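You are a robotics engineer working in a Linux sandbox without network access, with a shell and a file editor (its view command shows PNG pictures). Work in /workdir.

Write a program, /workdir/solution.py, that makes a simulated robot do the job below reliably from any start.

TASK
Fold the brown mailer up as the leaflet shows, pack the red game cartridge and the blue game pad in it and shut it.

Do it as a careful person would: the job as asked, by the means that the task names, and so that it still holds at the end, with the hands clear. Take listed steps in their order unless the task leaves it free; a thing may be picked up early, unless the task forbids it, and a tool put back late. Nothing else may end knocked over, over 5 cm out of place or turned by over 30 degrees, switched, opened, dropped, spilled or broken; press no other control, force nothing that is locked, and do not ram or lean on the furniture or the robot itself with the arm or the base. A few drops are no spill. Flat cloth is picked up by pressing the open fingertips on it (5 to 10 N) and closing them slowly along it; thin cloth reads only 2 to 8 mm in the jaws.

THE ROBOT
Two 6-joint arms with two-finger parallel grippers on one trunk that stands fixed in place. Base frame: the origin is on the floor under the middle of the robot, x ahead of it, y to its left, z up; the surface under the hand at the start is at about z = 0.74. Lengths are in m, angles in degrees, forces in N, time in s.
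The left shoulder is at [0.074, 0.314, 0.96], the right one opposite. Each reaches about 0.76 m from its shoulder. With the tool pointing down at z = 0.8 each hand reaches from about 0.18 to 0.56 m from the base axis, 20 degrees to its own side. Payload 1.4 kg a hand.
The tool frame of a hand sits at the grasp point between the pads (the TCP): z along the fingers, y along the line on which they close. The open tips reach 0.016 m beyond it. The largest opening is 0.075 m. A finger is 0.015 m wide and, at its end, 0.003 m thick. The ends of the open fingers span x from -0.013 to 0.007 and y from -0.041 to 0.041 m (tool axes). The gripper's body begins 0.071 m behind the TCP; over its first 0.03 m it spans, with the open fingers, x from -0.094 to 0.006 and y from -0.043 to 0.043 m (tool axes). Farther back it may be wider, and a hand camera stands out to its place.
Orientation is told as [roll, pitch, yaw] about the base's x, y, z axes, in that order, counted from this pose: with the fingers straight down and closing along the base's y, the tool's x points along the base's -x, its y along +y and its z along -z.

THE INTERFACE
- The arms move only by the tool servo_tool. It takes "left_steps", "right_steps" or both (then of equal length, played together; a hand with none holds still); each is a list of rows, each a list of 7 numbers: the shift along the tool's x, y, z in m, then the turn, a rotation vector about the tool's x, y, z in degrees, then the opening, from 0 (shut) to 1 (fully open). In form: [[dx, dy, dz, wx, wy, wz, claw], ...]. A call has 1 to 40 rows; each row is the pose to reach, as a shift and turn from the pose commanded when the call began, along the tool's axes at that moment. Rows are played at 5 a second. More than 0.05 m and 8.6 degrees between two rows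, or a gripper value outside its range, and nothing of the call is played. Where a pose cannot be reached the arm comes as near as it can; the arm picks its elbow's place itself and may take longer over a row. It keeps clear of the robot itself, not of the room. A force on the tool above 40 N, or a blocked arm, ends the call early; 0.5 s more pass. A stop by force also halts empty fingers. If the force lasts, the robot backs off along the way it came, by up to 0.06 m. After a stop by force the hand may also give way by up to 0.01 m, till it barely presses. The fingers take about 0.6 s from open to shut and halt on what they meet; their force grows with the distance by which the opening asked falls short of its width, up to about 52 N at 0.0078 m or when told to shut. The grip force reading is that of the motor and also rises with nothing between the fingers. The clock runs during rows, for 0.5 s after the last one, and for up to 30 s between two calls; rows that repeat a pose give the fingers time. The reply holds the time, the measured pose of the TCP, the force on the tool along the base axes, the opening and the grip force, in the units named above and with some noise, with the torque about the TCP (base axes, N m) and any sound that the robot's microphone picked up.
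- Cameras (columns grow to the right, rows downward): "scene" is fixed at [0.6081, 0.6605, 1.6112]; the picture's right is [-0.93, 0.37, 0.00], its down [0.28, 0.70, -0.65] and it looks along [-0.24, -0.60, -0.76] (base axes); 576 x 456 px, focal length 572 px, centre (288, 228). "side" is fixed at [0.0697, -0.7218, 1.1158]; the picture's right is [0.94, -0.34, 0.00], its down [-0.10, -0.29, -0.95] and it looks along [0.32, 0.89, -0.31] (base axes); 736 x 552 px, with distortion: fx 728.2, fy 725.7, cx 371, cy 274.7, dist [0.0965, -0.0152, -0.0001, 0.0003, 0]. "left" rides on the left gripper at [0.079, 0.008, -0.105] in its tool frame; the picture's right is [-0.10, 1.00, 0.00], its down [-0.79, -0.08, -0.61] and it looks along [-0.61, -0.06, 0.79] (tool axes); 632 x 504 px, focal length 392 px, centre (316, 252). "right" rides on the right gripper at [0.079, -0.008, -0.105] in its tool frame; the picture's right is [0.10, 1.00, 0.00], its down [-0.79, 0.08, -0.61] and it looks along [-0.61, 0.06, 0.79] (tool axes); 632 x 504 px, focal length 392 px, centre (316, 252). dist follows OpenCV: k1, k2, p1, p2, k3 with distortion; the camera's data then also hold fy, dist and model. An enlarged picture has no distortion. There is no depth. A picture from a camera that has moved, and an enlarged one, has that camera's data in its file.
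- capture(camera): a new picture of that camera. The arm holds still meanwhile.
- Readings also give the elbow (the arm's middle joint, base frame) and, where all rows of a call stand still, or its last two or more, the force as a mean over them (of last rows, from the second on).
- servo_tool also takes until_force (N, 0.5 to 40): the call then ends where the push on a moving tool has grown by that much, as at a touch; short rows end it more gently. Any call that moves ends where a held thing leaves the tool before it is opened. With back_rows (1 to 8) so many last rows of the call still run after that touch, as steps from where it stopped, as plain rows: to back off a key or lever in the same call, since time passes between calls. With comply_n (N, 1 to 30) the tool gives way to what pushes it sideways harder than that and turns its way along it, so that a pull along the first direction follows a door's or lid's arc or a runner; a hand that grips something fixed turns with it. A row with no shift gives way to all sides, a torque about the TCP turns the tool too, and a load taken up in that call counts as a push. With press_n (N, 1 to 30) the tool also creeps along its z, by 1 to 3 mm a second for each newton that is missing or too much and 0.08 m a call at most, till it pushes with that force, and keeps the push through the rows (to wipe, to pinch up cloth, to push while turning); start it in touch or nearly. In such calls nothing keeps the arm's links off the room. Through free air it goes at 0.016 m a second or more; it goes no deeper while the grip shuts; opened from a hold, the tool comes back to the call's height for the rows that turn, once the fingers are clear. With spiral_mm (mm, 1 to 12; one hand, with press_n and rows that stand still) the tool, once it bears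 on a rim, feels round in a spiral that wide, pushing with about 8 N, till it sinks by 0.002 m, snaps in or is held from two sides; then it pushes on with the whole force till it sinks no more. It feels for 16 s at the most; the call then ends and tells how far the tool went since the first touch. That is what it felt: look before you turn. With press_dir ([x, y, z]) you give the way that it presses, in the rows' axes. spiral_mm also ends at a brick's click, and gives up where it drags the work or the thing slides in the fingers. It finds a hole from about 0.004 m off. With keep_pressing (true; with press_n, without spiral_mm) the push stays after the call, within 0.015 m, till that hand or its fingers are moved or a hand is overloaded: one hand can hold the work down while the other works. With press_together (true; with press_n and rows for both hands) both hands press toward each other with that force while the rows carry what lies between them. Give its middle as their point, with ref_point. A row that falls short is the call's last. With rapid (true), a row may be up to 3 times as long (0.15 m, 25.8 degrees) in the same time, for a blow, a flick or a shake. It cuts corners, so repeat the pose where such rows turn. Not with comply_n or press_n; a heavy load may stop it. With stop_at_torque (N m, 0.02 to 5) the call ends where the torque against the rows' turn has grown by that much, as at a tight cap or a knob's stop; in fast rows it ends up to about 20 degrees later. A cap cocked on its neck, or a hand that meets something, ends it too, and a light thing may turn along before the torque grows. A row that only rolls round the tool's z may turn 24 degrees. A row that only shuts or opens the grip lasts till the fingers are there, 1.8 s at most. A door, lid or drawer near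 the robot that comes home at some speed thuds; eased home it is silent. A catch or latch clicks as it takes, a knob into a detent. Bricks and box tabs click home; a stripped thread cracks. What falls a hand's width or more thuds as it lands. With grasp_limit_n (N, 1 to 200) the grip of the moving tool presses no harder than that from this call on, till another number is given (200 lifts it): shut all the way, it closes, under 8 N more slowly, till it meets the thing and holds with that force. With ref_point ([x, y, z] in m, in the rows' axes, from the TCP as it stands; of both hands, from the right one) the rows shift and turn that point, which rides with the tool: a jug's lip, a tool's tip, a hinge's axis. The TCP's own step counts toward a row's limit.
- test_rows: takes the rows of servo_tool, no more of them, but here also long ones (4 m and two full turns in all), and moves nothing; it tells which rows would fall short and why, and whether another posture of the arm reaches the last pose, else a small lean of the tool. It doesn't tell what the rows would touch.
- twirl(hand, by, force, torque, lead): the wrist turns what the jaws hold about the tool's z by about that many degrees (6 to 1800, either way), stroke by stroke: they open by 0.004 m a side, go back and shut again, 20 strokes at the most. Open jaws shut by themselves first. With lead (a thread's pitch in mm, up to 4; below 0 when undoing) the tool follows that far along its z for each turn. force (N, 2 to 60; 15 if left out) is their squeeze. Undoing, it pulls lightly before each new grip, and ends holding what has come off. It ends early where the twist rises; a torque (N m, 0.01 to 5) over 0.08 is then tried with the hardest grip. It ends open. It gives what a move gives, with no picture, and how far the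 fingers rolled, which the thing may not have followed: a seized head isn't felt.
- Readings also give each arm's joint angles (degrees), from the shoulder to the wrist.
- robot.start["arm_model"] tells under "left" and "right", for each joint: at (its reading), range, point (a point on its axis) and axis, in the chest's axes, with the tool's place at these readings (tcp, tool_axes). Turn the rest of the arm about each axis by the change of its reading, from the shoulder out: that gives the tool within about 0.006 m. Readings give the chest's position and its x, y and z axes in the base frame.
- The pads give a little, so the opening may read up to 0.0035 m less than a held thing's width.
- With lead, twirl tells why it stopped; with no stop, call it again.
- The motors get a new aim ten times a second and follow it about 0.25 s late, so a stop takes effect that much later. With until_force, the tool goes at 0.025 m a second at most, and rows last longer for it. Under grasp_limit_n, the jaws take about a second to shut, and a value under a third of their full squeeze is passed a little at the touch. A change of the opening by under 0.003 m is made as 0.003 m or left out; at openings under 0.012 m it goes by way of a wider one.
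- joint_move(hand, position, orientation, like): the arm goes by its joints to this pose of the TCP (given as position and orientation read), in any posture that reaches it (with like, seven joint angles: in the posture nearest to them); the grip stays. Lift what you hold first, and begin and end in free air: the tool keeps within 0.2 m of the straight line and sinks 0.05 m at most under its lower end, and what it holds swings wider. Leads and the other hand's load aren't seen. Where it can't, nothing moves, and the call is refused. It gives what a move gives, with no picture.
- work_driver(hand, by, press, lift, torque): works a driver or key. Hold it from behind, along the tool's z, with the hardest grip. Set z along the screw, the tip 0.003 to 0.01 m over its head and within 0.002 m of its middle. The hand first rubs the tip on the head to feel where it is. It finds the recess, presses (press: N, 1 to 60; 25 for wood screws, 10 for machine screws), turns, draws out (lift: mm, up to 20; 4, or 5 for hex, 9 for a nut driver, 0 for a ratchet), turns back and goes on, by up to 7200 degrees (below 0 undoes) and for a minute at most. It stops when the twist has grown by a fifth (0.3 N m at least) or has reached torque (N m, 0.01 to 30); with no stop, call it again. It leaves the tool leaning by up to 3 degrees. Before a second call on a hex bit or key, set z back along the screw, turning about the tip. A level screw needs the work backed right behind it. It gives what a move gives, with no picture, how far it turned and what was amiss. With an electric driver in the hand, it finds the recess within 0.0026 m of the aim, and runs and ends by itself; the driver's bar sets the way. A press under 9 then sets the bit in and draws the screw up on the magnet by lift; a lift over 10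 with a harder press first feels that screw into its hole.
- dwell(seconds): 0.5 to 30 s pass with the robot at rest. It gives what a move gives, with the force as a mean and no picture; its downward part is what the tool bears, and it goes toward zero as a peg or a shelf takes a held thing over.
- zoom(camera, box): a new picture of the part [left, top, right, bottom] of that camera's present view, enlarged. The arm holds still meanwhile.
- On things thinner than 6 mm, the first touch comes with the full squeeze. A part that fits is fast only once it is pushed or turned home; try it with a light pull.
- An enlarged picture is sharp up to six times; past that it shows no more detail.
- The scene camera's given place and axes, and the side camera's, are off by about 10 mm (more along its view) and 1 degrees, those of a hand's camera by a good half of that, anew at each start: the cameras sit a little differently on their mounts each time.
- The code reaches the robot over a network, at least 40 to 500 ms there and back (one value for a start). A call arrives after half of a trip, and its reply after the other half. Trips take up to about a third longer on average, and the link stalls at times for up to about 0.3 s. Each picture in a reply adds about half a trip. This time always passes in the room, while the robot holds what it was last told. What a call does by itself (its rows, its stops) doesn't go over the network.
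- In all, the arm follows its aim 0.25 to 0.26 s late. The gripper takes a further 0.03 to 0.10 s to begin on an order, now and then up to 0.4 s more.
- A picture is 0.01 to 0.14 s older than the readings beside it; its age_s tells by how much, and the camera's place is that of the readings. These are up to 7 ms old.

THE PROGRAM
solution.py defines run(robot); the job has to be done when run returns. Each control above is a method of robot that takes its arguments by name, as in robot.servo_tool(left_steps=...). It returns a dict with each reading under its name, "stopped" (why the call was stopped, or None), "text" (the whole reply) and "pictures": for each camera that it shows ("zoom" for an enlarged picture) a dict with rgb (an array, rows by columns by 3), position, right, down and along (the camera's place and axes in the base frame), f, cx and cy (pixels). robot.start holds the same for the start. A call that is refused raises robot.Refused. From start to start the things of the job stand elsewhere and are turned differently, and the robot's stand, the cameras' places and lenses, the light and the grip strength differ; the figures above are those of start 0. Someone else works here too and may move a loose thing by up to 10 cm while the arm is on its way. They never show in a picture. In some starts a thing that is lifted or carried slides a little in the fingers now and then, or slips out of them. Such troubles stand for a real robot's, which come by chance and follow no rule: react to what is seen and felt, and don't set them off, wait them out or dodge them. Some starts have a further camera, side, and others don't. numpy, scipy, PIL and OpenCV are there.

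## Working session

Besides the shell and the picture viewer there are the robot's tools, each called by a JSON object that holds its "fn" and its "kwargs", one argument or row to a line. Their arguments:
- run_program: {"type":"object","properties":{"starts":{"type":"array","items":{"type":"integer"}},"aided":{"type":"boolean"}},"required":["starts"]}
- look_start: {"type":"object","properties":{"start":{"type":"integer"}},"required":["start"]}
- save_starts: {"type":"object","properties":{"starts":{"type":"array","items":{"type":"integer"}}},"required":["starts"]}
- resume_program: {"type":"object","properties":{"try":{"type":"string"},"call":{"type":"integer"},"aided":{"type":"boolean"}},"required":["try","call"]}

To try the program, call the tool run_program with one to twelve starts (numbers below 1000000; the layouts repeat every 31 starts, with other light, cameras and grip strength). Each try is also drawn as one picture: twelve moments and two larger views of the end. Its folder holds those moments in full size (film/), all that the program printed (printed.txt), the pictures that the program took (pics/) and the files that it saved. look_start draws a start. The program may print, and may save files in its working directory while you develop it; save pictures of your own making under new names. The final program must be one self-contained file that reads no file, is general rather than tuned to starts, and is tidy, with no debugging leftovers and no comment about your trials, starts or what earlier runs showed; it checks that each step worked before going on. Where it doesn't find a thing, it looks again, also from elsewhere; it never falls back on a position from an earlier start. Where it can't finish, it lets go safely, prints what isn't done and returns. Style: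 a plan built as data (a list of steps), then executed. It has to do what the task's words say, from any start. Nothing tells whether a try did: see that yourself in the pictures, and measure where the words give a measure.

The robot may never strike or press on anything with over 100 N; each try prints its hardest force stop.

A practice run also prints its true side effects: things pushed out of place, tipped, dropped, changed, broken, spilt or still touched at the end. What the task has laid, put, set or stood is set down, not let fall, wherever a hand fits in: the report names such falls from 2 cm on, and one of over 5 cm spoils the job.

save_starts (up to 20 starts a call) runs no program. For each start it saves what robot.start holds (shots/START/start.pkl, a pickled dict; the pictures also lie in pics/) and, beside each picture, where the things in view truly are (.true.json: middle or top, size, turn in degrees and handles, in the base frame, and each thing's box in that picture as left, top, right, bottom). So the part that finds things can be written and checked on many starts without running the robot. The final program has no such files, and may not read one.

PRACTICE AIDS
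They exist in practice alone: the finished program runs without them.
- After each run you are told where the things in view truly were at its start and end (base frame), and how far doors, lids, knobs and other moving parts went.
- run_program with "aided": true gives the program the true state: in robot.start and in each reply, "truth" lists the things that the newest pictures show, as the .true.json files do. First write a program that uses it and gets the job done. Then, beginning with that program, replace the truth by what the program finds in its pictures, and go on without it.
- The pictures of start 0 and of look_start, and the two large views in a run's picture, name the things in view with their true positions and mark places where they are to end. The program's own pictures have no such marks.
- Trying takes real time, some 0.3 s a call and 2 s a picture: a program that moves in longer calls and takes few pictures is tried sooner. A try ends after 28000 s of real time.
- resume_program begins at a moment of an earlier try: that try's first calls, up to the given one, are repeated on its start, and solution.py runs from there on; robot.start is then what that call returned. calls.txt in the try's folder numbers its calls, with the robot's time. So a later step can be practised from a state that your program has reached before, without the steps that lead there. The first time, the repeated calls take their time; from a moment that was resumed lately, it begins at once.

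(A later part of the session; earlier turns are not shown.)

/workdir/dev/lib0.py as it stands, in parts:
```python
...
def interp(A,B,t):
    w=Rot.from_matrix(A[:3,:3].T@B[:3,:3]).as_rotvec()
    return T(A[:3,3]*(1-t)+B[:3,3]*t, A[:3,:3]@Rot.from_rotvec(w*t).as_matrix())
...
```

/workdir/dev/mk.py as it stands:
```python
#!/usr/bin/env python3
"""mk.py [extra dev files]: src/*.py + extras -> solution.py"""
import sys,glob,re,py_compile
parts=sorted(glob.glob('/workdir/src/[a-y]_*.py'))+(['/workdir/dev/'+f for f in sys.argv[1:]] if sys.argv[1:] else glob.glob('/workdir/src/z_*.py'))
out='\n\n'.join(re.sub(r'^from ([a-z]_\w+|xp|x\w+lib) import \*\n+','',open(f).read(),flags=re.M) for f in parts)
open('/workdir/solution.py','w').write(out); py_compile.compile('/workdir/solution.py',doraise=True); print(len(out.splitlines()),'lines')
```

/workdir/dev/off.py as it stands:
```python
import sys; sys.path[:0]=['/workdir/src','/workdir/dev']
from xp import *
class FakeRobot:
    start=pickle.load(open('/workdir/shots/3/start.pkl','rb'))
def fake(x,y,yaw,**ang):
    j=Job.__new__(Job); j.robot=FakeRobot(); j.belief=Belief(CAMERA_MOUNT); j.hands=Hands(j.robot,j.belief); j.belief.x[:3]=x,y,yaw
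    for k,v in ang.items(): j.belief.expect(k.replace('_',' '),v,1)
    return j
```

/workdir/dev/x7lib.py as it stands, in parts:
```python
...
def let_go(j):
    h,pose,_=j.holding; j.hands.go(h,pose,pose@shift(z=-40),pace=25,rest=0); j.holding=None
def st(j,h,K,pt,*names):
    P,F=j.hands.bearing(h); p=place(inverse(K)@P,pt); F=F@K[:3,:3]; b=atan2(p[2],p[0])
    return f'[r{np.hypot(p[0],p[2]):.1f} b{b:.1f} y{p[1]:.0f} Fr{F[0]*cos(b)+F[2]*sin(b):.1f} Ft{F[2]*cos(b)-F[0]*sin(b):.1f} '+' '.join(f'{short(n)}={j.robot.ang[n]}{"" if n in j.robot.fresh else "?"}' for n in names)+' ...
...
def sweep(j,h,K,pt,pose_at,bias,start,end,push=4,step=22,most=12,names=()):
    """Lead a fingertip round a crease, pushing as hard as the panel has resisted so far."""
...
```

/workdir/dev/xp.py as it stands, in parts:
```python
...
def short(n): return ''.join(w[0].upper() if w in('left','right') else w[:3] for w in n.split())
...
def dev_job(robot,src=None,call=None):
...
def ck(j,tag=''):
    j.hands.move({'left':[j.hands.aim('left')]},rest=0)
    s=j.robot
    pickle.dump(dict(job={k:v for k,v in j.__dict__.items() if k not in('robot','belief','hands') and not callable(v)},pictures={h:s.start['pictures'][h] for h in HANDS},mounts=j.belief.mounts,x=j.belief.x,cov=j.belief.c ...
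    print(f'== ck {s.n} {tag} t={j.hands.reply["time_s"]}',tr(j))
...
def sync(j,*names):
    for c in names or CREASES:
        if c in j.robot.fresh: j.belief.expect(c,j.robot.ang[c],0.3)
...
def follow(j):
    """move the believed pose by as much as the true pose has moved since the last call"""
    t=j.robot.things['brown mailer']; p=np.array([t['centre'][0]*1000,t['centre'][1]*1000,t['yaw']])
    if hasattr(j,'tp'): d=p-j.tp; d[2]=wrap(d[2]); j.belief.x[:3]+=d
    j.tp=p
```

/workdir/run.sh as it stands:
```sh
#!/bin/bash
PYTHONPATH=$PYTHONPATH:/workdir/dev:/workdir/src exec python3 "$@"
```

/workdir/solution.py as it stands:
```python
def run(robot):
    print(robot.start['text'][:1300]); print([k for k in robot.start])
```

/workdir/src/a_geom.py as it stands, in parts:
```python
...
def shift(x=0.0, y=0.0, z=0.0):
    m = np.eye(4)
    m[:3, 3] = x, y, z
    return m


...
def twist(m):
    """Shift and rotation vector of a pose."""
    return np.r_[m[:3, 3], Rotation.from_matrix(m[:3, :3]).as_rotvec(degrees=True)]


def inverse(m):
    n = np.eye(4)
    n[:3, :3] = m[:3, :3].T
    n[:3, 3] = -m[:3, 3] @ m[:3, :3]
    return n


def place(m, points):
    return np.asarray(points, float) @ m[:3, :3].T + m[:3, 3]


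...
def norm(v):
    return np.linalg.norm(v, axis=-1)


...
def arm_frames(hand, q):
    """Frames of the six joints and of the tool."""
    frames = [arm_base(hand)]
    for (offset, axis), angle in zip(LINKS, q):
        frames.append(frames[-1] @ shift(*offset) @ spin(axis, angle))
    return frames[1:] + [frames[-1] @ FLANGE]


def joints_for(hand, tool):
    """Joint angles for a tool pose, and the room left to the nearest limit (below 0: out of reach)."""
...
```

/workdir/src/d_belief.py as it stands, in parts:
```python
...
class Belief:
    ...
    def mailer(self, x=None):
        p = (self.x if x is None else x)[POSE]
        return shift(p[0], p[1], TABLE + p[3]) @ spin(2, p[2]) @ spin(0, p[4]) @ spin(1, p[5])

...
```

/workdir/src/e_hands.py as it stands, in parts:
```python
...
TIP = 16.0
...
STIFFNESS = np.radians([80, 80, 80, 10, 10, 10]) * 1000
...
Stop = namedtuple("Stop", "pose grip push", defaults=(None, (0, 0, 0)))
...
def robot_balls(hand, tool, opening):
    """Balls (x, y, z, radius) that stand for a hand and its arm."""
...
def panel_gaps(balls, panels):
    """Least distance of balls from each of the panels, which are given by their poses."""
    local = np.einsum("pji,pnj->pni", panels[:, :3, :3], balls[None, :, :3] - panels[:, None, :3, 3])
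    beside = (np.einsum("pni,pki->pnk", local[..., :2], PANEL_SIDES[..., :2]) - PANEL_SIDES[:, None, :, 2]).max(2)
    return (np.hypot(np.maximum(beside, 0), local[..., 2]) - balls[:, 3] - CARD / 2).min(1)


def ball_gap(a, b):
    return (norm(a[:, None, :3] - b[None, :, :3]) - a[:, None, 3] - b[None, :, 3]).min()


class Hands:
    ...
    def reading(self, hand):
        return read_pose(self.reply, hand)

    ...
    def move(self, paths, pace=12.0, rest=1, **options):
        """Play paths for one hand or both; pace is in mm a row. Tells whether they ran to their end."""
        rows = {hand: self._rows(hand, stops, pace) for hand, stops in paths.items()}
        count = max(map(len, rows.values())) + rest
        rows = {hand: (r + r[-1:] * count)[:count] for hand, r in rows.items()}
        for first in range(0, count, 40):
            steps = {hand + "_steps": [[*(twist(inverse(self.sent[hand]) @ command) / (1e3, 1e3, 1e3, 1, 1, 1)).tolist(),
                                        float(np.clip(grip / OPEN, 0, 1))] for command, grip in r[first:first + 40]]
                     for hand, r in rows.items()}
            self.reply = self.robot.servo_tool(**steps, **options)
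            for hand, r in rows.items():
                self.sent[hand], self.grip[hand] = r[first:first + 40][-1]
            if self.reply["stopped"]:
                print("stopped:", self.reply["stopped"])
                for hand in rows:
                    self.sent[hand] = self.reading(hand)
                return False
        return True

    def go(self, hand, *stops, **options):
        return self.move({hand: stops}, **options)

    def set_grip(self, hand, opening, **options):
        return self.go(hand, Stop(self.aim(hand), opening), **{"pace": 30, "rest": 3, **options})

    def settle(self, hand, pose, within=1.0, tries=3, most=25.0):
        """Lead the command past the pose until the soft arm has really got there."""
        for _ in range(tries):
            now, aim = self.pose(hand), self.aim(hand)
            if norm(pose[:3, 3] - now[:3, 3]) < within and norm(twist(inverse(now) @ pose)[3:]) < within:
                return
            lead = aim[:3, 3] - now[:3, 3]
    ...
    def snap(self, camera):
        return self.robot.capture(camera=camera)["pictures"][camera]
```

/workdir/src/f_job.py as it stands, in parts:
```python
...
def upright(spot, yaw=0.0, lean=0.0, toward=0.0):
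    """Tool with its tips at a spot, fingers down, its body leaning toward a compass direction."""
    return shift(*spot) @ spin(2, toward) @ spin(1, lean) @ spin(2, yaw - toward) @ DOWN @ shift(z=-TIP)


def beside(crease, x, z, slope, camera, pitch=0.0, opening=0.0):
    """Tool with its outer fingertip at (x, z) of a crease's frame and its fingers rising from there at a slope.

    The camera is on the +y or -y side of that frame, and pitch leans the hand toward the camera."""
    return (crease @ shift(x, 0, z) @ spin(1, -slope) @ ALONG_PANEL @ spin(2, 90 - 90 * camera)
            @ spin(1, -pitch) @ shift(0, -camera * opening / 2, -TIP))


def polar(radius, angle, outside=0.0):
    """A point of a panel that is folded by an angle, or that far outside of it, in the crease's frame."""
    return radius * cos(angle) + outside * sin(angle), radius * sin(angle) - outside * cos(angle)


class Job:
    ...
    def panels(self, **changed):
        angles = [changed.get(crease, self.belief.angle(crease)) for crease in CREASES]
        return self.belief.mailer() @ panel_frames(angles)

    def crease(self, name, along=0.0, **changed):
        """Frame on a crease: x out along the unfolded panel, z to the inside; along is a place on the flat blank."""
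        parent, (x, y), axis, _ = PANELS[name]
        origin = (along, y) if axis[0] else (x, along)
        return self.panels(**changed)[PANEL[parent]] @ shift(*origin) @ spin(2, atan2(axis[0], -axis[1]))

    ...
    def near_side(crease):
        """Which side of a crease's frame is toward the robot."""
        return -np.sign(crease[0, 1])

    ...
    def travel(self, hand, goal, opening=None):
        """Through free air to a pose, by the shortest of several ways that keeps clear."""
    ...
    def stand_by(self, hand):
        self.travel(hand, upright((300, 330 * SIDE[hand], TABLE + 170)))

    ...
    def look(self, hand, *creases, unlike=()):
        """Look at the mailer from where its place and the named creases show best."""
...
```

```bash
cd /workdir && cat dev/x1.py dev/x5.py dev/x6.py dev/x7.py dev/ov.py dev/mont.py; ls runs; ls runs/027_start3 runs/027_start3/film; cat runs/027_start3/printed.txt | tail -50
```

```text
from xp import *
def drag(j,x,y,yaw):
    H=j.hands; B0=j.belief.mailer(); turn=wrap(yaw-j.heading()); p0=j.belief.x[:3].copy()
    loc={h:place(inverse(B0),B0[:3,3]+place(spin(2,-turn/2),(0,85*SIDE[h],0))) for h in HANDS}
    def tool(h,f,z): return upright(place(shift(p0[0]+(x-p0[0])*f,p0[1]+(y-p0[1])*f,TABLE+z)@spin(2,p0[2]+turn*f),loc[h]),0,28,110*SIDE[h])
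    for h in HANDS: j.travel(h,tool(h,0,25),0)
    H.move({h:[tool(h,0,6),tool(h,0,-9)] for h in HANDS},pace=6)
    for h in HANDS: show(j,h,'pressed')
    H.move({h:[tool(h,f,-9) for f in np.linspace(0,1,8)] for h in HANDS},pace=8)
    for h in HANDS: show(j,h,'dragged',shift(x,y,TABLE)@spin(2,yaw))
    print(loc)
    now={h:H.pose(h) for h in HANDS}
    H.move({h:[now[h],shift(z=40)@now[h]] for h in HANDS})
    j.belief.x[:3]=x,y,p0[2]+turn; j.belief.jostle(12,5)
def run(robot):
    j=dev_job(robot); seed(j)
    for h in HANDS: j.stand_by(h)
    for h in HANDS:
        j.look(h); j.look(h,unlike=[j.camera(h)[:3,3]]); j.stand_by(h)
    ck(j,'calibrated')
    drag(j,360,0,0)
    j.stand_by('right'); j.look('left'); ck(j,'dragged')
from xp import *
def run(robot):
    j=dev_job(robot,'016_start3',25); H=j.hands; h='right'; reach=55.5; op=30; g,gp,gf=j.holding
    K=j.crease('front',-35); c=j.near_side(K); W=lambda x,z: K[:3,:3]@(x,0,z); pt=(0,c*op/2,TIP)
    def st():
        p=place(inverse(K)@H.pose(h),pt); F=force(j,h)@K[:3,:3]
        return f'[{p[0]:.1f} {p[2]:.1f} r{np.hypot(p[0],p[2]):.1f} b{atan2(p[2],p[0]):.1f} F{F[0]:.1f},{F[2]:.1f} a={j.robot.ang["front"]}]'
    tilt,P,dn=9,10,5
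    T=lambda x,z,s=90-tilt: beside(K,x,z,s,c,0,op)
    j.travel(h,T(reach+12,15),op); j.hands.snap('scene')
    arc=lambda a: Stop(T(*polar(reach,a,1)),None,W(*polar(-np.interp(a,(0,10,30,55),(P,15,15,4)),a,-min(.35*a,5))))
    seat=[Stop(T(reach+6,-1),None,W(0,-2)),Stop(T(reach,-1),None,W(-2,-dn)),Stop(T(reach,-1),None,W(-P,-dn))]
    for attempt in range(2):
        H.move({h:[T(reach+14,12),T(reach+12,3),*seat],g:[Stop(gp,None,W(P*0.8,-22))]},pace=6); print(st())
        H.go(h,*map(arc,(1,8,16,26,36)),pace=9,rest=0); print(st())
        H.go(h,*map(arc,(45,55,62)),pace=9,rest=0); print(st())
        H.move({h:[T(*polar(reach+2,47,1)),T(*polar(reach+15,42,1))],g:[Stop(gp,None,W(0,-gf))]},pace=10); print('off',st(),tr(j))
        if j.robot.ang['front']>20: break
    else: return
    H.move({g:[gp,shift(z=30)@gp]}); j.stand_by(g); print(tr(j))
    if j.robot.ang['front']<20: return
    j.belief.expect('front',42,6); j.belief.jostle(2,1)
    j.glance(h); j.look(h,'front'); ck(j,'pried')
    K=j.crease('front',-35); a0=j.belief.angle('front'); r=38
    G=lambda a,r=r: beside(K,*polar(r,a),a,c); pt=(0,0,TIP)
    j.travel(h,G(a0,75),24); H.settle(h,G(a0,75)); H.go(h,G(a0),pace=8); print('in',st())
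    H.set_grip(h,0); print('shut',st(),H.opening(h),H.reply[h+'_gripper_force'],tr(j))
    def slope():
        z=(inverse(K)@H.pose(h))[:3,2]; return round(atan2(-z[2],-z[0]),1)
    for seg in ((55,65,75),(85,95),(105,),(95,88)):
        H.go(h,*[Stop(G(a),None,W(0,-3)) for a in seg],pace=8); print(seg[-1],'slope',slope(),st(),tr(j))
    H.go(h,G(88),Stop(G(88),24),G(88,80)); print('free',tr(j))
    j.belief.expect('front',88,4); j.belief.jostle(4,2)
    j.glance(h); j.look(h,'front'); ck(j,'front up')
from xp import *
def run(robot):
    j=dev_job(robot,'022_start3',41); H=j.hands; h='right'; A=lambda: j.robot.ang['front']; r=40
    follow(j); j.hands.snap('scene')
    def G(a,r=r):
        K=j.crease('front',-35); return beside(K,*polar(r,a),a,j.near_side(K))
    def arc(a,b): H.go(h,*[Stop(G(x),None,(0,0,-3)) for x in np.linspace(a,b,2+int(abs(a-b)/8))],pace=14,rest=0)
    j.travel(h,G(A(),75),24); H.settle(h,G(A(),75)); H.go(h,G(A()),pace=8)
    for peak,hold,guess in ((90,0,46),(90,15,50),(90,0,50),(120,0,66),(145,0,80),(50,0,72),(30,0,60),(120,0,66)):
        H.set_grip(h,0); arc(A(),peak); p=A()
        if hold: H.reply=j.robot.dwell(seconds=hold); p=A()
        arc(peak,guess); H.go(h,G(guess),Stop(G(guess),24),pace=20,rest=2); r1=A()
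        follow(j); H.go(h,G(A())); r2=A()
        if peak==145: H.reply=j.robot.dwell(seconds=15)
        print('peak',p,'hold',hold,'rest',r1,r2,A(),j.tp)
from x7lib import *
def run(robot):
    j=dev_job(robot,'013_start3',22); follow(j)
    fold_flat(j,'right','front',-35,58,131,'base',[(x,y) for x in (-35,-20) for y in (24,30)],hold=6)
    if j.robot.ang['front']<30: return
    j.stand_by('left'); j.look('right','front'); sync(j,'front'); j.stand_by('right')
    fold_flat(j,'left','flap',0,51.6,55,'lid',[(x,y) for x in (-15,0,15) for y in (135,155)])
    j.stand_by('right'); j.look('left','flap'); sync(j,'flap'); follow(j); ck(j,'flap up')
    raise_back(j,'left',113)
    j.stand_by('right'); j.look('left','back','lid'); j.stand_by('left'); j.look('right','back','lid');  ck(j,'back up')
"""ov.py run [calls]: re-fit logged looks and draw overlays"""
from dbg import *
import glob
def refit(f):
    d=pickle.load(open(f,'rb')); b=Belief(d['mounts']); b.x,b.cov=d['x'].copy(),d['cov'].copy()
    hid=np.unpackbits(d['hidden']).reshape(504,632)>0
    q=b.see(d['picture'],d['hand'],d['reading'],hid); return d,b,q
if __name__=='__main__':
    fs=sorted(glob.glob(f'/workdir/runs/{sys.argv[1]}*/see*.pkl')); 
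    if sys.argv[2:]: fs=[f for f in fs if str(int(f[-7:-4])) in sys.argv[2:]]
    ims=[]
    for f in fs:
        d,b,q=refit(f); im=overlay(d['picture'],b.last) if q else d['picture']['rgb'].copy()
        cv2.putText(im,f[-7:-4],(5,20),0,.7,(255,255,0),2); ims.append(im)
        print(f[-7:-4],q and round(q,2),' '.join(f'{c} {d["x"][6+i]:.0f}>{b.x[6+i]:.1f}({d["ang"].get(c)})' for i,c in enumerate(CREASES) if d['cov'][6+i,6+i]>4))
    grid(ims,min(3,len(ims)),w=632 if len(ims)<5 else 520)
import sys,glob
from PIL import Image, ImageDraw
def mont(files,out,cols=3,W=480,crop=None):
    ims=[Image.open(f).convert('RGB') for f in files]
    if crop: ims=[im.crop(crop) for im in ims]
    H=max(int(W*im.height/im.width) for im in ims)
    M=Image.new('RGB',(W*cols,H*((len(ims)+cols-1)//cols)))
    for i,(im,f) in enumerate(zip(ims,files)):
        t=im.resize((W,int(W*im.height/im.width)),Image.LANCZOS); ImageDraw.Draw(t).text((3,3),f.split('/')[-1][:-4],fill=(255,255,0))
        M.paste(t,((i%cols)*W,(i//cols)*H))
    M.save(out)
if __name__=='__main__':
    mont(sys.argv[3:],'/workdir/pics/m.png',int(sys.argv[1]),int(sys.argv[2]))
003_start0
004_start0
005_start18
006_start22
007_start22
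008_start22
009_start22
010_start22
011_start22
011_start56
011_start9
012_start3
013_start3
014_start3
015_start3
016_start3
017_start3
018_start3
019_start3
020_start3
021_start3
022_start3
023_start3
024_start3
025_start3
026_start3
027_start3
028_start3
runs/027_start3:
calls.txt
ck65.pkl
ck90.pkl
film
film.png
pics
printed.txt
see046.pkl
see064.pkl
see086.pkl
see089.pkl
solution.py

runs/027_start3/film:
00_66s.png
01_77s.png
02_84s.png
03_94s.png
04_112s.png
05_129s.png
06_155s.png
07_176s.png
08_188s.png
09_213s.png
10_241s.png
11_255s.png
  hold [ 16.  28.  24.  72. -35.  24.  60.   0.  28.]
seat [r56.2 b-2.5 y-2 Fr-9.5 Ft-4.5 fro=0.0]
lift [r55.1 b33.9 y-3 Fr-13.3 Ft6.2 fro=35.8]
again [r51.9 b1.7 y-0 Fr-3.0 Ft0.3 fro=12.3]
    23 [r49.0 b27.3 y-1 Fr-3.8 Ft3.2 fro=34.8 Rfroear=0.0 Lfroear=0.1]
    49 [r48.0 b41.0 y-1 Fr-2.7 Ft4.0 fro=46.8 Rfroear=0.0 Lfroear=0.1]
    63 [r45.1 b65.0 y-0 Fr-2.0 Ft4.1 fro=66.6 Rfroear=0.0 Lfroear=0.1]
    87 [r43.6 b84.3 y0 Fr-1.9 Ft4.4 fro=83.3 Rfroear=0.0 Lfroear=0.1]
    106 [r41.5 b103.2 y0 Fr-1.4 Ft4.7 fro=102.0 Rfroear=0.0 Lfroear=0.1]
    125 [r25.8 b116.6 y-3 Fr0.1 Ft6.1 fro=113.4 Rfroear=0.0 Lfroear=0.1]
    131 [r26.5 b125.0 y-3 Fr-0.1 Ft7.9 fro=121.1 Rfroear=0.0 Lfroear=0.1]
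    131 [r27.2 b126.1 y-3 Fr-0.2 Ft9.5 fro=122.5 Rfroear=0.0 Lfroear=0.1]
    131 [r27.3 b127.4 y-4 Fr-0.2 Ft10.5 fro=123.7 Rfroear=0.0 Lfroear=0.1]
    131 [r27.6 b129.9 y-3 Fr0.2 Ft10.6 fro=126.5 Rfroear=0.0 Lfroear=0.1]
held [r27.7 b130.5 y-3 Fr0.3 Ft10.3 fro=126.9]
rest [r76.0 b72.7 y-2 Fr0.7 Ft0.1 fro=74.8] [0.368, 0.015, 0.741] 6.0 0 fro 74.8 Lwin 0.5 Lbacear 0.5
  see#46 right q 0.92 pose [368.1  17.7   6.8] d [1.5 1.2 0.2] 
  hold [ 14.  22.  15. 101. -15. 135. 300.   0.  14.]
seat [r54.2 b-1.5 y1 Fr-10.6 Ft-5.2 fla=0.0]
lift [r53.4 b31.4 y1 Fr-14.8 Ft5.7 fla=34.7]
again [r49.3 b0.1 y1 Fr-3.7 Ft0.4 fla=14.0]
    23 [r45.3 b24.7 y1 Fr-4.8 Ft3.0 fla=36.7]
    47 [r43.6 b41.6 y1 Fr-4.0 Ft3.2 fla=51.9]
    55 [r40.4 b52.2 y1 Fr-2.9 Ft3.7 fla=61.2]
    55 [r40.3 b53.1 y1 Fr-2.9 Ft3.7 fla=61.9]
rest [r64.1 b40.3 y1 Fr0.6 Ft1.0 fla=31.5] [0.368, 0.015, 0.742] 6.0 0 fro 74.7 Lwin 0.5 Lbacear 0.5 fla 31.5
  see#64 left q 0.91 pose [367.5  18.6   6.7] d [-0.6  0.9 -0. ] 
== ck 65 flap up t=177.7 [0.368, 0.015, 0.742] 6.0 0 fro 74.7 Lwin 0.5 Lbacear 0.5 fla 31.5
under [r168.0 b0.7 y2 Fr-1.0 Ft-0.1 bac=0.1 lid=-0.0 fla=31.5 Rbacear=0.2 Lbacear=0.5]
lifted [r150.5 b17.2 y-2 Fr-6.8 Ft2.2 bac=10.8 lid=10.7 fla=31.5 Rbacear=0.2 Lbacear=0.5]
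    52 [r137.7 b50.7 y-2 Fr0.2 Ft1.8 bac=18.6 lid=50.3 fla=31.5 Rbacear=0.2 Lbacear=0.5]
    81 [r138.9 b80.9 y-1 Fr-0.4 Ft1.8 bac=47.6 lid=51.7 fla=31.5 Rbacear=0.2 Lbacear=0.5]
    111 [r137.8 b97.3 y4 Fr-8.5 Ft11.4 bac=64.9 lid=51.6 fla=31.5 Rbacear=0.2 Lbacear=0.5]
    117 [r138.4 b95.8 y7 Fr-15.5 Ft19.4 bac=65.8 lid=48.9 fla=31.5 Rbacear=0.2 Lbacear=0.5]
    117 [r147.8 b98.2 y5 Fr-16.3 Ft21.0 bac=62.1 lid=51.2 fla=31.5 Rbacear=0.2 Lbacear=0.5]
    117 [r147.4 b98.1 y5 Fr-16.4 Ft21.0 bac=61.9 lid=51.3 fla=31.8 Rbacear=0.2 Lbacear=0.5]
    117 [r147.2 b98.6 y4 Fr-15.9 Ft20.7 bac=61.8 lid=51.8 fla=31.8 Rbacear=0.2 Lbacear=0.5]
    117 [r146.8 b98.1 y4 Fr-16.3 Ft20.9 bac=61.1 lid=52.4 fla=31.9 Rbacear=0.2 Lbacear=0.5]
    117 [r146.8 b98.5 y5 Fr-16.0 Ft20.7 bac=61.3 lid=52.4 fla=31.9 Rbacear=0.2 Lbacear=0.5]
held [r146.9 b98.5 y4 Fr-16.0 Ft20.8 bac=61.4 lid=52.4 fla=31.9 Rbacear=0.2 Lbacear=0.5]
rest [r255.4 b48.2 y-2 Fr-31.3 Ft1.6 bac=31.6 lid=28.3 fla=31.7 Rbacear=0.2 Lbacear=0.5]
  see#86 left q 0.18 pose [368.1  19.7   6.7] d [ 0.6  0.1 -0.1] 
  see#89 right q 0.7 pose [369.2  19.7   6.8] d [1.2 0.  0.1] 
== ck 90 back up t=254.3 [0.373, 0.002, 0.741] 4.0 0 fro 74.6 bac 30.2 lid 27.9 Lwin 0.5 Lbacear 0.5 fla 31.7
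```

View /workdir/start0/pics/000_scene.png

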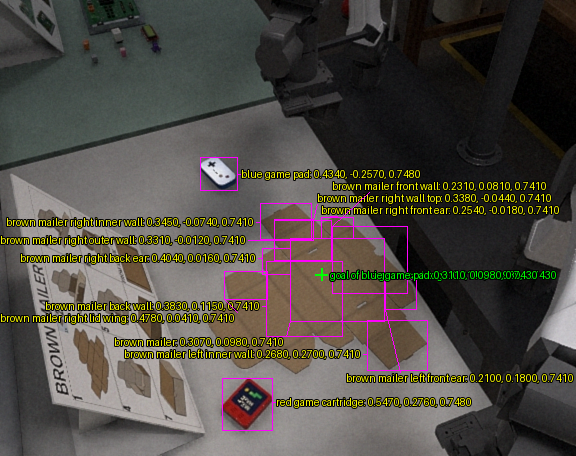

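```bash
cd /workdir && cat > /tmp/s1.py <<'EOF'
from off import *
from x7lib import raised
def chain_tip(K,a,lid=8,flap=33,r=33):
    p=np.array(polar(58,a))+polar(94.4,a+lid)+polar(r,a+lid+flap,4); return p
def search(x,y,front):
    j=fake(x,y,0,front=front,flap=31); K=j.crease('back',-20); c=j.near_side(K)
    angs=np.arange(85,136,3)
    mov=[(robot_balls('left',beside(K,*chain_tip(K,a),50,c),0),j.panels(back=a,lid=8,flap=33)) for a in angs]
    print('pusher room',[round(j.hands.room('left',beside(K,*chain_tip(K,a),s,c))) for a,s in ((0,34),(30,40),(60,45),(90,50),(110,50),(130,50))])
    mi=[PANEL[n] for n in('back','lid','flap','left wing','right wing','left back ear','right back ear')]; si=[PANEL[n] for n in ('front','left front ear','right front ear')]
    res=[]
    for X in (-125,-100,-70,-35,0,35,70,100,125):
      for Y in (-35,-20,-5,10,25):
        for toward in range(0,360,15):
          for turn,lean,op in [(180,l,50) for l in (25,35,44)]+[(0,l,50) for l in (20,33)]+[(t,l,0) for t in (90,270,135,225,45,315) for l in (25,33,41,48,54) if abs(X)<40]:
            if sin(toward)>0.3 or x+X<0: continue
            pose=upright((X,Y,0),toward+turn,lean,toward)
            corners=np.array([(a,b*(op/2+3),TIP) for a in (-6,6) for b in (-1,1)]); at=place(pose,corners)
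            if (abs(at[:,1])>46).any(): continue
            pose=j.belief.mailer()@shift(z=CARD-at[:,2].min())@pose
            room=j.hands.room('right',pose)
            if room<4: continue
            balls=robot_balls('right',pose,op)
            if (balls[:,2]-balls[:,3])[2*len(FINGER_BALLS):].min()<TABLE+6: continue
            if front>1 and panel_gaps(balls,mov[0][1])[si].min()<5: continue
            best=0
            for a,(o,P) in zip(angs,mov):
                if panel_gaps(balls,P)[mi].min()<5 or ball_gap(balls,o)<25: break
                best=a
            res.append((best,round(room),X,Y,toward,turn,lean,op))
    res.sort(reverse=True)
    seen=set()
    for r in res:
        if r[2] not in seen: seen.add(r[2]); print('  ',r)
for x,front in ((360,75),(435,75),(360,0),(435,0)):
    print(x,front); search(x,0,front)
EOF
time ./run.sh /tmp/s1.py 2>&1 | sed 's/np.int64//g'
```

```text
360 75
pusher room [34, 38, 44, 52, 56, 58]
   ((127), 19, -125, -5, 180, 0, 33, 50)
   ((103), 14, -100, -5, 180, 0, 33, 50)
   ((97), 33, -35, 25, 315, 45, 41, 0)
   ((97), 22, 0, 25, 315, 45, 41, 0)
   ((94), 61, 35, 25, 270, 90, 25, 0)
   ((94), 6, 125, 10, 300, 180, 44, 50)
   ((88), 59, 70, -5, 270, 180, 35, 50)
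   ((88), 58, 100, -5, 270, 180, 35, 50)
   ((88), 45, -70, -5, 270, 180, 35, 50)
435 75
pusher room [33, 35, 37, 41, 48, 55]
   ((115), 22, -125, -5, 165, 0, 33, 50)
   ((97), 34, -35, -5, 180, 135, 41, 0)
   ((94), 71, 35, 25, 225, 135, 41, 0)
   ((94), 53, 0, 25, 210, 135, 48, 0)
   ((91), 55, 125, -5, 255, 180, 44, 50)
   ((88), 60, -70, -5, 270, 180, 35, 50)
   ((88), 54, 70, -5, 270, 180, 35, 50)
   ((88), 54, -100, -5, 270, 180, 35, 50)
   ((88), 41, 100, 10, 270, 180, 44, 50)
360 0
pusher room [34, 38, 44, 52, 56, 58]
   ((133), 45, 35, -35, 255, 90, 54, 0)
   ((133), 25, 125, -20, 285, 0, 33, 50)
   ((130), 39, 0, -20, 270, 90, 54, 0)
   ((130), 12, -35, -35, 225, 90, 54, 0)
   ((127), 19, -125, -5, 180, 0, 33, 50)
   ((121), 8, -100, -20, 285, 0, 33, 50)
   ((112), 7, 100, -35, 270, 0, 33, 50)
   ((106), 49, 70, -35, 270, 180, 44, 50)
   ((103), 34, -70, -35, 270, 180, 44, 50)
435 0
pusher room [33, 35, 37, 41, 48, 55]
   ((133), 43, 35, -35, 255, 90, 54, 0)
   ((133), 11, 125, -35, 270, 0, 33, 50)
   ((130), 37, 0, -20, 270, 90, 54, 0)
   ((130), 29, -35, -35, 225, 90, 54, 0)
   ((124), 15, -100, -20, 285, 0, 33, 50)
   ((124), 13, -125, -20, 285, 0, 33, 50)
   ((112), 10, 100, -35, 270, 0, 33, 50)
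   ((106), 47, 70, -35, 270, 180, 44, 50)
   ((103), 50, -70, -35, 270, 180, 44, 50)
real	0m47.732s
user	0m47.647s
sys	0m0.080s
```

```bash
cd /workdir && cat > /tmp/s2.py <<'EOF'
from off import *
def search(x,y,along):
    j=fake(x,y,0,back=76,lid=0,flap=31); K=j.crease('front',along); c=j.near_side(K); op=30; reach=58
    T=lambda x,z,s: beside(K,x,z,s,c,0,op)
    over=lambda b: T(*polar(reach-np.interp(b,(0,30,60),(2,8,13)),b),np.interp(b,(65,125),(72,50)))
    path=[(0,T(56,0,81)),(36,T(*polar(57,36,1),81))]+[(a,over(a)) for a in (30,50,70,90,110,130)]
    print('pusher room',[round(j.hands.room('right',p)) for a,p in path])
    mov=[(robot_balls('right',p,op),j.panels(front=a)) for a,p in path]
    mi=[PANEL[n] for n in('back','lid','flap','left wing','right wing','left back ear','right back ear')]; si=[PANEL[n] for n in ('front','left front ear','right front ear')]
    res=[]
    for X in (along-30,along-15,along,along+15,along+30):
      for Y in (-5,5,15,25,35):
        for toward in range(0,360,15):
          for turn,lean,o in [(180,l,o) for l in (0,8,15,25,35,44) for o in (30,50)]+[(0,l,o) for l in (8,15,24,33) for o in (30,50)]:
            pose=upright((X,Y,0),toward+turn,lean,toward)
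            corners=np.array([(a,b*(o/2+3),TIP) for a in (-6,6) for b in (-1,1)]); at=place(pose,corners)
            if (abs(at[:,1])>44).any() or (abs(at[:,0])>80).any(): continue
            pose=j.belief.mailer()@shift(z=CARD-at[:,2].min())@pose
            room=j.hands.room('left',pose)
            if room<4: continue
            balls=robot_balls('left',pose,o)
            g1=panel_gaps(balls,mov[0][1])[mi].min()
            if g1<0: continue
            g2=min(panel_gaps(balls,P)[si].min() for _,P in mov[-2:])
            g3=[ball_gap(balls,ob) for ob,_ in mov]
            res.append((round(min(g1+15,g2+15,min(g3))),round(g1),round(g2),round(min(g3[:2])),round(min(g3[2:])),round(room),X,Y,toward,turn,lean,o))
    res.sort(reverse=True)
    seen=set()
    for r in res:
        if r[6] not in seen: seen.add(r[6]); print('  ',r)
for x,along in ((360,0),(360,-35),(435,-35),(360,35)):
    print(x,along); search(x,0,along)
EOF
time ./run.sh /tmp/s2.py 2>&1 | sed 's/np.int64//g'
```

```text
360 0
pusher room [56, 50, 58, 56, 56, 62, 57, 53]
   (11, 26, -4, 25, 18, 20, -30, -5, 195, 0, 33, 50)
   (6, 6, -9, 15, 6, 10, -15, 15, 195, 0, 15, 50)
   (5, 6, -10, 20, 5, 10, 0, 25, 195, 0, 24, 30)
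   (1, 6, -14, 21, 1, 10, 15, 25, 195, 0, 33, 30)
   (-5, 1, -9, 17, -5, 16, 30, -5, 15, 0, 15, 30)
360 -35
pusher room [61, 54, 59, 61, 61, 60, 57, 54]
   (14, 5, -1, 30, 19, 13, -65, 25, 195, 0, 8, 30)
   (9, 6, -6, 23, 16, 18, -50, 25, 195, 0, 24, 30)
   (5, 16, -10, 19, 7, 19, -35, 15, 195, 0, 33, 30)
   (1, 6, -13, 21, 1, 15, -20, 25, 195, 0, 33, 30)
   (-5, 5, -9, 26, -5, 17, -5, 25, 345, 0, 15, 30)
435 -35
pusher room [50, 44, 52, 50, 50, 55, 57, 52]
   (12, 26, -3, 23, 16, 13, -65, -5, 195, 0, 33, 50)
   (10, 15, -5, 16, 11, 5, -50, 15, 195, 0, 15, 30)
   (5, 16, -10, 17, 6, 7, -35, 15, 195, 0, 33, 30)
   (0, 16, -12, 13, 0, 5, -20, 15, 195, 0, 33, 30)
   (-6, 3, -1, 21, -6, 28, -5, 25, 165, 180, 0, 30)
360 35
pusher room [51, 45, 53, 51, 51, 56, 57, 52]
   (10, 7, -5, 28, 12, 47, 5, 25, 195, 180, 44, 30)
   (6, 6, -9, 16, 6, 5, 20, 15, 195, 0, 15, 50)
   (5, 6, -10, 21, 5, 5, 35, 25, 195, 0, 24, 30)
   (1, 6, -14, 21, 1, 4, 50, 25, 195, 0, 33, 30)
   (-1, 0, 5, 37, -1, 12, 65, 25, 0, 0, 8, 30)
real	1m1.660s
user	1m1.761s
sys	0m0.068s
```

```bash
cd /workdir && python3 - <<'EOF'
s=open('src/e_hands.py').read()
old=s[s.index("            if self.reply[\"stopped\"]:"):s.index("    def go(self")]
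new='''            if self.reply["stopped"]:
                print("stopped:", self.reply["stopped"])
            astray = [hand for hand in rows if norm((self._motor_aim(hand) - self.sent[hand])[:3, 3]) > 14]
            for hand in rows if self.reply["stopped"] else astray:
                print("astray", hand, (self._motor_aim(hand) - self.sent[hand])[:3, 3])
                self.sent[hand] = self._motor_aim(hand)
            if self.reply["stopped"] or astray:
                return False
        return True

    def _motor_aim(self, hand):
        """The command that the motors really follow, told by their torques; the robot may have cut a move short."""
        q = joints_for(hand, self.reading(hand))[0]
        frames = arm_frames(hand, q)
        force, torque = np.array(self.reply[hand + "_contact_force"]), np.array(self.reply[hand + "_ft_torque"]) * 1000
        torques = [(np.cross((frames[-1] - f)[:3, 3], force) + torque) @ f[:3, axis] for f, (_, axis) in zip(frames, LINKS)]
        return arm_frames(hand, q - torques / STIFFNESS)[-1]

'''
open('src/e_hands.py','w').write(s.replace(old,new))
EOF
cat > dev/x8lib.py <<'EOF'
from x7lib import *
def tips_down(j,x,y,toward,turn,lean,op):
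    pose=upright((x,y,0),toward+turn,lean,toward)
    at=place(pose,[(a,b*(op/2+3),TIP) for a in (-6,6) for b in (-1,1)])
    return j.belief.mailer()@shift(z=CARD-at[:,2].min())@pose
def press_at(j,hand,pose,opening,force):
    j.travel(hand,shift(z=22)@pose,opening); j.hands.go(hand,shift(z=4)@pose,pace=8,rest=0); j.hands.go(hand,Stop(pose,None,(0,0,-force)),pace=20,rest=0)
    j.holding=(hand,pose,force)
def raise_back2(j,h,peak,hold=6,along=-50):
    H=j.hands; g=OTHER[h]; K=j.crease('back',along); c=j.near_side(K); pt=(0,0,TIP); names=['back','lid','flap','right back ear','left back ear']; S=lambda: st(j,h,K,pt,*names)
    press_at(j,g,tips_down(j,-127,0,172,0,31,50),50,12)
    T=lambda x,z,s=34: beside(K,x,z,s,c,0,0)
    over=lambda b: T(*polar(np.interp(b,(2,14),(182,179)),b),np.interp(b,(5,90),(34,50)))
    j.travel(h,T(215,24),0); H.settle(h,T(215,24),2); j.hands.snap('scene')
    H.go(h,T(198,11),T(182,6),pace=8); print('under',S())
    H.go(h,*[Stop(over(b),None,(0,0,1.2)) for b in (4,7,11,16,22)],pace=8,rest=0); print('lifted',S())
    sweep(j,h,K,pt,over,lambda b:0,22,peak+10,push=1.2,step=30,most=3,names=names)
    H.reply=j.robot.dwell(seconds=hold); print('held',S())
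    H.go(h,*[over(b) for b in np.linspace(peak+10,60,6)],over(60)@shift(z=-50),pace=20,rest=0); print('rest',S())
    let_go(j); sync(j,'back','lid','flap')
EOF
cat > dev/x8.py <<'EOF'
from x8lib import *
def run(robot):
    j=dev_job(robot,'027_start3',65)
    raise_back2(j,'left',126)
    j.stand_by('right'); j.look('left','back','lid'); sync(j); follow(j); ck(j,'back up')
EOF
dev/mk.py xp.py x7lib.py x8lib.py x8.py
```

```text
980 lines
```

{"fn": "resume_program", "kwargs": {
  "try": "027_start3",
  "call": 65,
  "aided": true
}}

```text
start 3: the program ran to its end; ended at 234 s after 18 calls; force stops 0; side effects: none; picture: runs/029_start3/film.png
truly, at the start (base frame, m): brown mailer middle [0.354, 0.161, 0.741], turned 25.0 degrees; red game cartridge middle [0.491, 0.365, 0.748], turned 108.0 degrees; brown mailer inside top [0.352, 0.164, 0.743], turned 25.0 degrees; blue game pad middle [0.388, -0.234, 0.748], turned -28.0 degrees; brown mailer left front ear middle [0.294, 0.049, 0.741], turned to -0.0 degrees (shut 90.0, open 0.0); brown mailer left inner wall middle [0.194, 0.086, 0.741], turned to -0.0 degrees (shut 90.0, open 0.0); brown mailer left wall top middle [0.223, 0.1, 0.741], turned to -0.0 degrees (shut 90.0, open 0.0); brown mailer left outer wall middle [0.252, 0.113, 0.741], turned to -0.0 degrees (shut 90.0, open 0.0); brown mailer front wall middle [0.387, 0.09, 0.741], turned to 0.0 degrees (shut 90.0, open 0.0); brown mailer back wall middle [0.321, 0.231, 0.741], turned to -0.0 degrees (shut 90.0, open 0.0); brown mailer lid middle [0.289, 0.301, 0.741], turned to -0.0 degrees (shut 90.0, open 0.0); brown mailer left lid wing middle [0.205, 0.262, 0.741], turned to 0.0 degrees (shut 90.0, open 0.0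); brown mailer left back ear middle [0.23, 0.187, 0.741], turned to 0.0 degrees (shut 90.0, open 0.0); brown mailer right lid wing middle [0.374, 0.34, 0.741], turned to 0.0 degrees (shut 90.0, open 0.0); brown mailer right back ear middle [0.414, 0.273, 0.741], turned to 0.0 degrees (shut 90.0, open 0.0); brown mailer tuck flap middle [0.259, 0.367, 0.741], turned to -0.0 degrees (shut 90.0, open 0.0)
truly, at the end (base frame, m): brown mailer middle [0.478, -0.233, 0.742], turned 31.0 degrees; red game cartridge middle [0.491, 0.365, 0.748], turned 108.0 degrees; brown mailer inside top [0.476, -0.23, 0.743], turned 31.0 degrees; blue game pad middle [0.444, -0.352, 0.748], turned -60.0 degrees; brown mailer left inner wall middle [0.327, -0.323, 0.743], turned to 0.2 degrees (shut 90.0, open 0.0); brown mailer left wall top middle [0.354, -0.307, 0.742], turned to 0.2 degrees (shut 90.0, open 0.0); brown mailer left front ear middle [0.42, -0.333, 0.768], turned to 0.4 degrees (shut 90.0, open 0.0); brown mailer left outer wall middle [0.382, -0.291, 0.742], turned to 0.4 degrees (shut 90.0, open 0.0); brown mailer left back ear middle [0.352, -0.219, 0.742], turned to 0.4 degrees (shut 90.0, open 0.0); brown mailer tuck flap middle [0.364, -0.041, 0.754], turned to 31.0 degrees (shut 90.0, open 0.0); brown mailer left lid wing middle [0.32, -0.148, 0.742], turned to 1.0 degrees (shut 90.0, open 0.0); brown mailer front wall middle [0.508, -0.282, 0.769], turned to 74.1 degrees (shut 90.0, open 0.0); brown mailer right lid wing middle [0.479, -0.053, 0.742], turned to 1.3 degrees (shut 90.0, open 0.0); brown mailer back wall middle [0.438, -0.166, 0.742], turned to -0.4 degrees (shut 90.0, open 0.0); brown mailer lid middle [0.4, -0.1, 0.742], turned to -0.5 degrees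 (shut 90.0, open 0.0); brown mailer right front ear middle [0.594, -0.23, 0.768], turned to 0.0 degrees (shut 90.0, open 0.0)
truly, parts that move: brown mailer left front ear turns from 90 (shut) to 0 (open) degrees: -0 at the start, -0 to 0.4 on the way, 0.4 at the end; brown mailer left inner wall turns from 90 (shut) to 0 (open) degrees: -0 at the start, -0 to 0.2 on the way, 0.2 at the end; brown mailer left wall top turns from 90 (shut) to 0 (open) degrees: -0 at the start, -0 to 0.2 on the way, 0.2 at the end; brown mailer left outer wall turns from 90 (shut) to 0 (open) degrees: -0 at the start, -0 to 0.4 on the way, 0.4 at the end; brown mailer front wall turns from 90 (shut) to 0 (open) degrees: 0 at the start, 0 to 126.9 on the way, 74.1 at the end; brown mailer back wall turns from 90 (shut) to 0 (open) degrees: -0 at the start, -0.4 to 0.4 on the way, -0.4 at the end; brown mailer lid turns from 90 (shut) to 0 (open) degrees: -0 at the start, -0.5 to 0.7 on the way, -0.5 at the end; brown mailer left lid wing turns from 90 (shut) to 0 (open) degrees: 0 at the start, 0 to 1 on the way, 1 at the end
astray right [  1.7 -77.8  74.8]
astray right [  0.8 -75.3  91.4]
astray right [ 27.2 -53.4 130.9]
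under [r184.1 b1.8 y0 Fr-1.8 Ft-0.9 bac=-0.0 lid=0.0 fla=31.5 Rbacear=0.3 Lbacear=0.5]
lifted [r178.7 b22.8 y-1 Fr0.2 Ft0.3 bac=0.0 lid=0.2 fla=31.5 Rbacear=0.3 Lbacear=0.5]
    52 [r180.2 b53.4 y1 Fr-0.4 Ft0.1 bac=0.0 lid=0.3 fla=31.5 Rbacear=0.2 Lbacear=0.5]
    83 [r178.2 b83.1 y2 Fr0.1 Ft0.1 bac=0.0 lid=0.3 fla=31.5 Rbacear=0.2 Lbacear=0.5]
    113 [r176.9 b112.4 y3 Fr-0.1 Ft1.3 bac=0.4 lid=0.7 fla=31.5 Rbacear=0.2 Lbacear=0.5]
    136 [r174.1 b135.9 y2 Fr0.4 Ft1.6 bac=0.4 lid=0.7 fla=31.5 Rbacear=0.2 Lbacear=0.5]
held [r174.2 b136.0 y2 Fr0.4 Ft1.4 bac=0.4 lid=0.7 fla=31.5 Rbacear=0.2 Lbacear=0.5]
rest [r225.8 b56.2 y2 Fr1.3 Ft-0.0 bac=-0.4 lid=-0.5 fla=31.0 Rbacear=0.2 Lbacear=0.4]
astray right [ 19.6 -82.3  59.9]
  see#82 left q 0.01 pose [367.5  19.6   6.7] d [0. 0. 0.] 
== ck 83 back up t=233.7 [0.478, -0.233, 0.742] 31.0 0 fro 74.1 lid -0.5 Lwin 1.0 Rwin 1.3 fla 31.0
```

View /workdir/runs/029_start3/film.png

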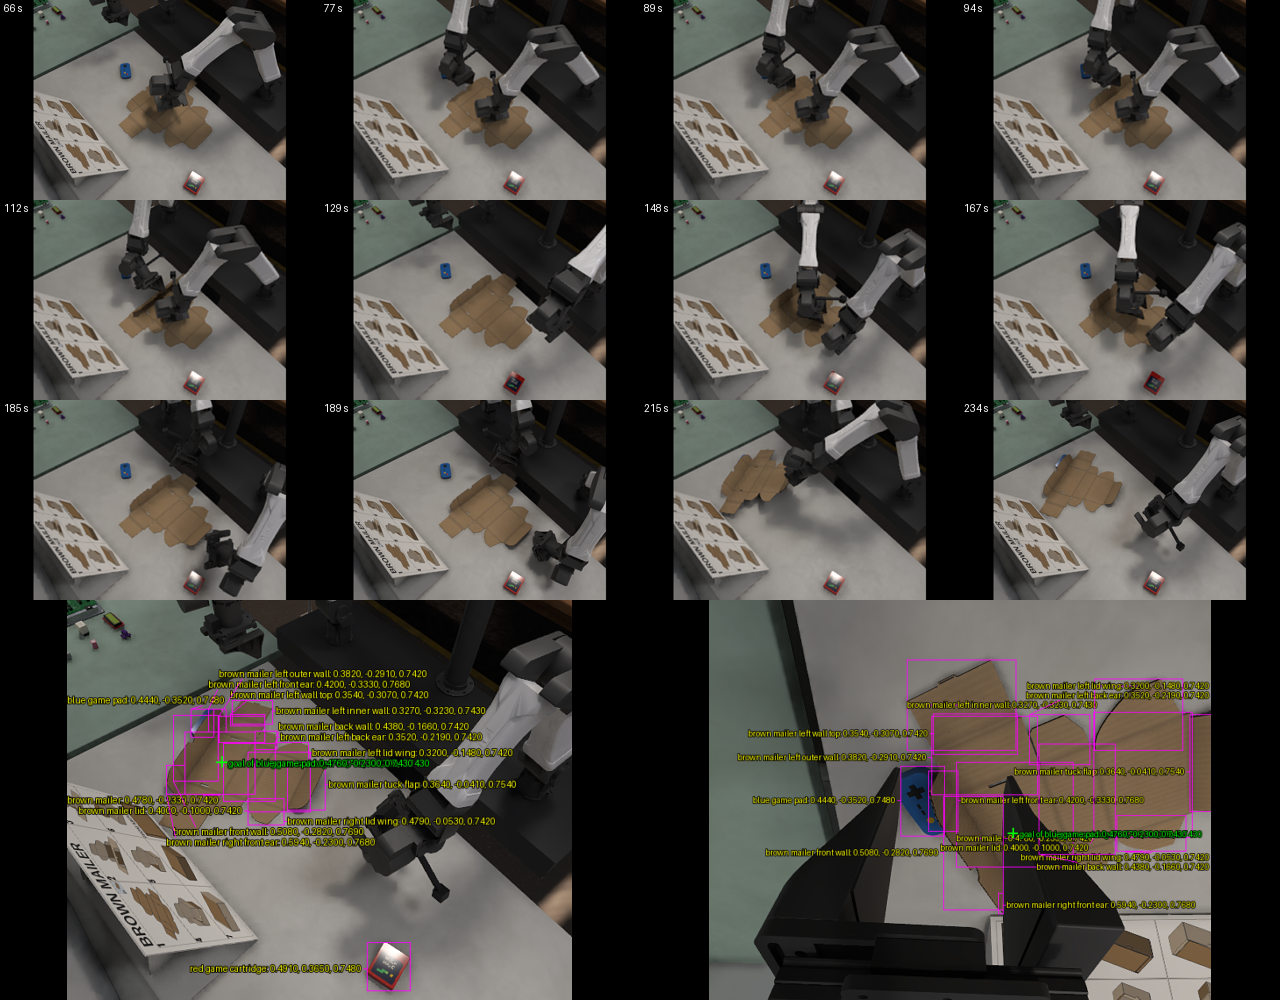

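```bash
cd /workdir && tail -20 runs/029_start3/calls.txt | cut -c1-260; cat runs/028_start3/solution.py; cat runs/028_start3/printed.txt | cut -c1-1500
```

```text
64 176.1 s capture
65 177.7 s servo_tool
66 184.1 s servo_tool
67 185.3 s servo_tool
68 186.4 s servo_tool
69 188.6 s servo_tool
70 189.1 s capture
71 191.7 s servo_tool
72 194.9 s servo_tool
73 198.2 s servo_tool
74 201.6 s servo_tool
75 205.0 s servo_tool
76 207.8 s servo_tool
77 214.8 s dwell
78 219.6 s servo_tool
79 220.8 s servo_tool
80 226.7 s servo_tool
81 231.6 s servo_tool
82 232.1 s capture
83 233.7 s servo_tool
def run(robot):
    print(robot.start['text'][:1300]); print([k for k in robot.start])
time_s: 207.4
left_position: [0.3675, 0.0098, 0.9265]
left_orientation: [-31.1, -1.2, 7.4]
left_contact_force: [0.6, 1.2, 1.2]
left_ft_torque: [0.05, 0.06, -0.03]
left_opening: 0.0749
left_gripper_force: 0.0
left_joint angles: [30.6, 22.6, 0.0, 96.2, 40.1, 66.7, 42.2]
left_elbow: [0.1639, 0.2381, 1.2038]
right_position: [0.3692, -0.0048, 0.7571]
right_orientation: [24.6, 1.1, 8.8]
right_contact_force: [-0.8, 0.1, 10.0]
right_ft_torque: [0.03, -0.04, 0.02]
right_opening: 0.0
right_gripper_force: 41.1
right_joint angles: [32.6, 49.4, 0.0, 91.2, 29.9, 67.2, 25.9]
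right_elbow: [0.2459, -0.181, 1.132]
left joints allow a turn about the tool's z of: [0.0, -70.0]
chest position: [-0.0001, 0.0002, 0.9603]
chest axes: [[1.0, 0.0, 0.0002], [0.0, 1.0, 0.0], [-0.0002, 0.0, 1.0]]
['stopped', 'text', 'time_s', 'left_position', 'left_orientation', 'left_contact_force', 'left_ft_torque', 'left_opening', 'left_gripper_force', 'left_joint angles', 'left_elbow', 'right_position', 'right_orientation', 'right_contact_force', 'right_ft_torque', 'right_opening', 'right_gripper_force', 'right_joint angles', 'right_elbow', "left joints allow a turn about the tool's z of", 'chest position', 'chest axes', 'pictures', 'arm_model']
```

```bash
cd /workdir && cat > dev/x9.py <<'EOF'
from xp import *
def probe(j,h,poses,grip=0.7):
    rows=[[*(twist(inverse(j.hands.sent[h])@p)/(1e3,1e3,1e3,1,1,1)).tolist(),grip] for p in poses]
    return j.robot.r.test_rows(**{h+'_steps':rows})
def run(robot):
    j=dev_job(robot); h='right'
    r=probe(j,h,[upright((400-10*k,-50,800),0) for k in range(38)]); print(r['text'][:900]); print([k for k in r])
    r=probe(j,h,[upright((400-10*k,-50,750),160,31,172) for k in range(30)]); print(r['text'][:900])
    r=probe(j,h,[upright((290,300+10*k,950),0) for k in range(30)]); print(r['text'][:900])
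EOF
dev/mk.py xp.py x9.py
```

```text
887 lines
```

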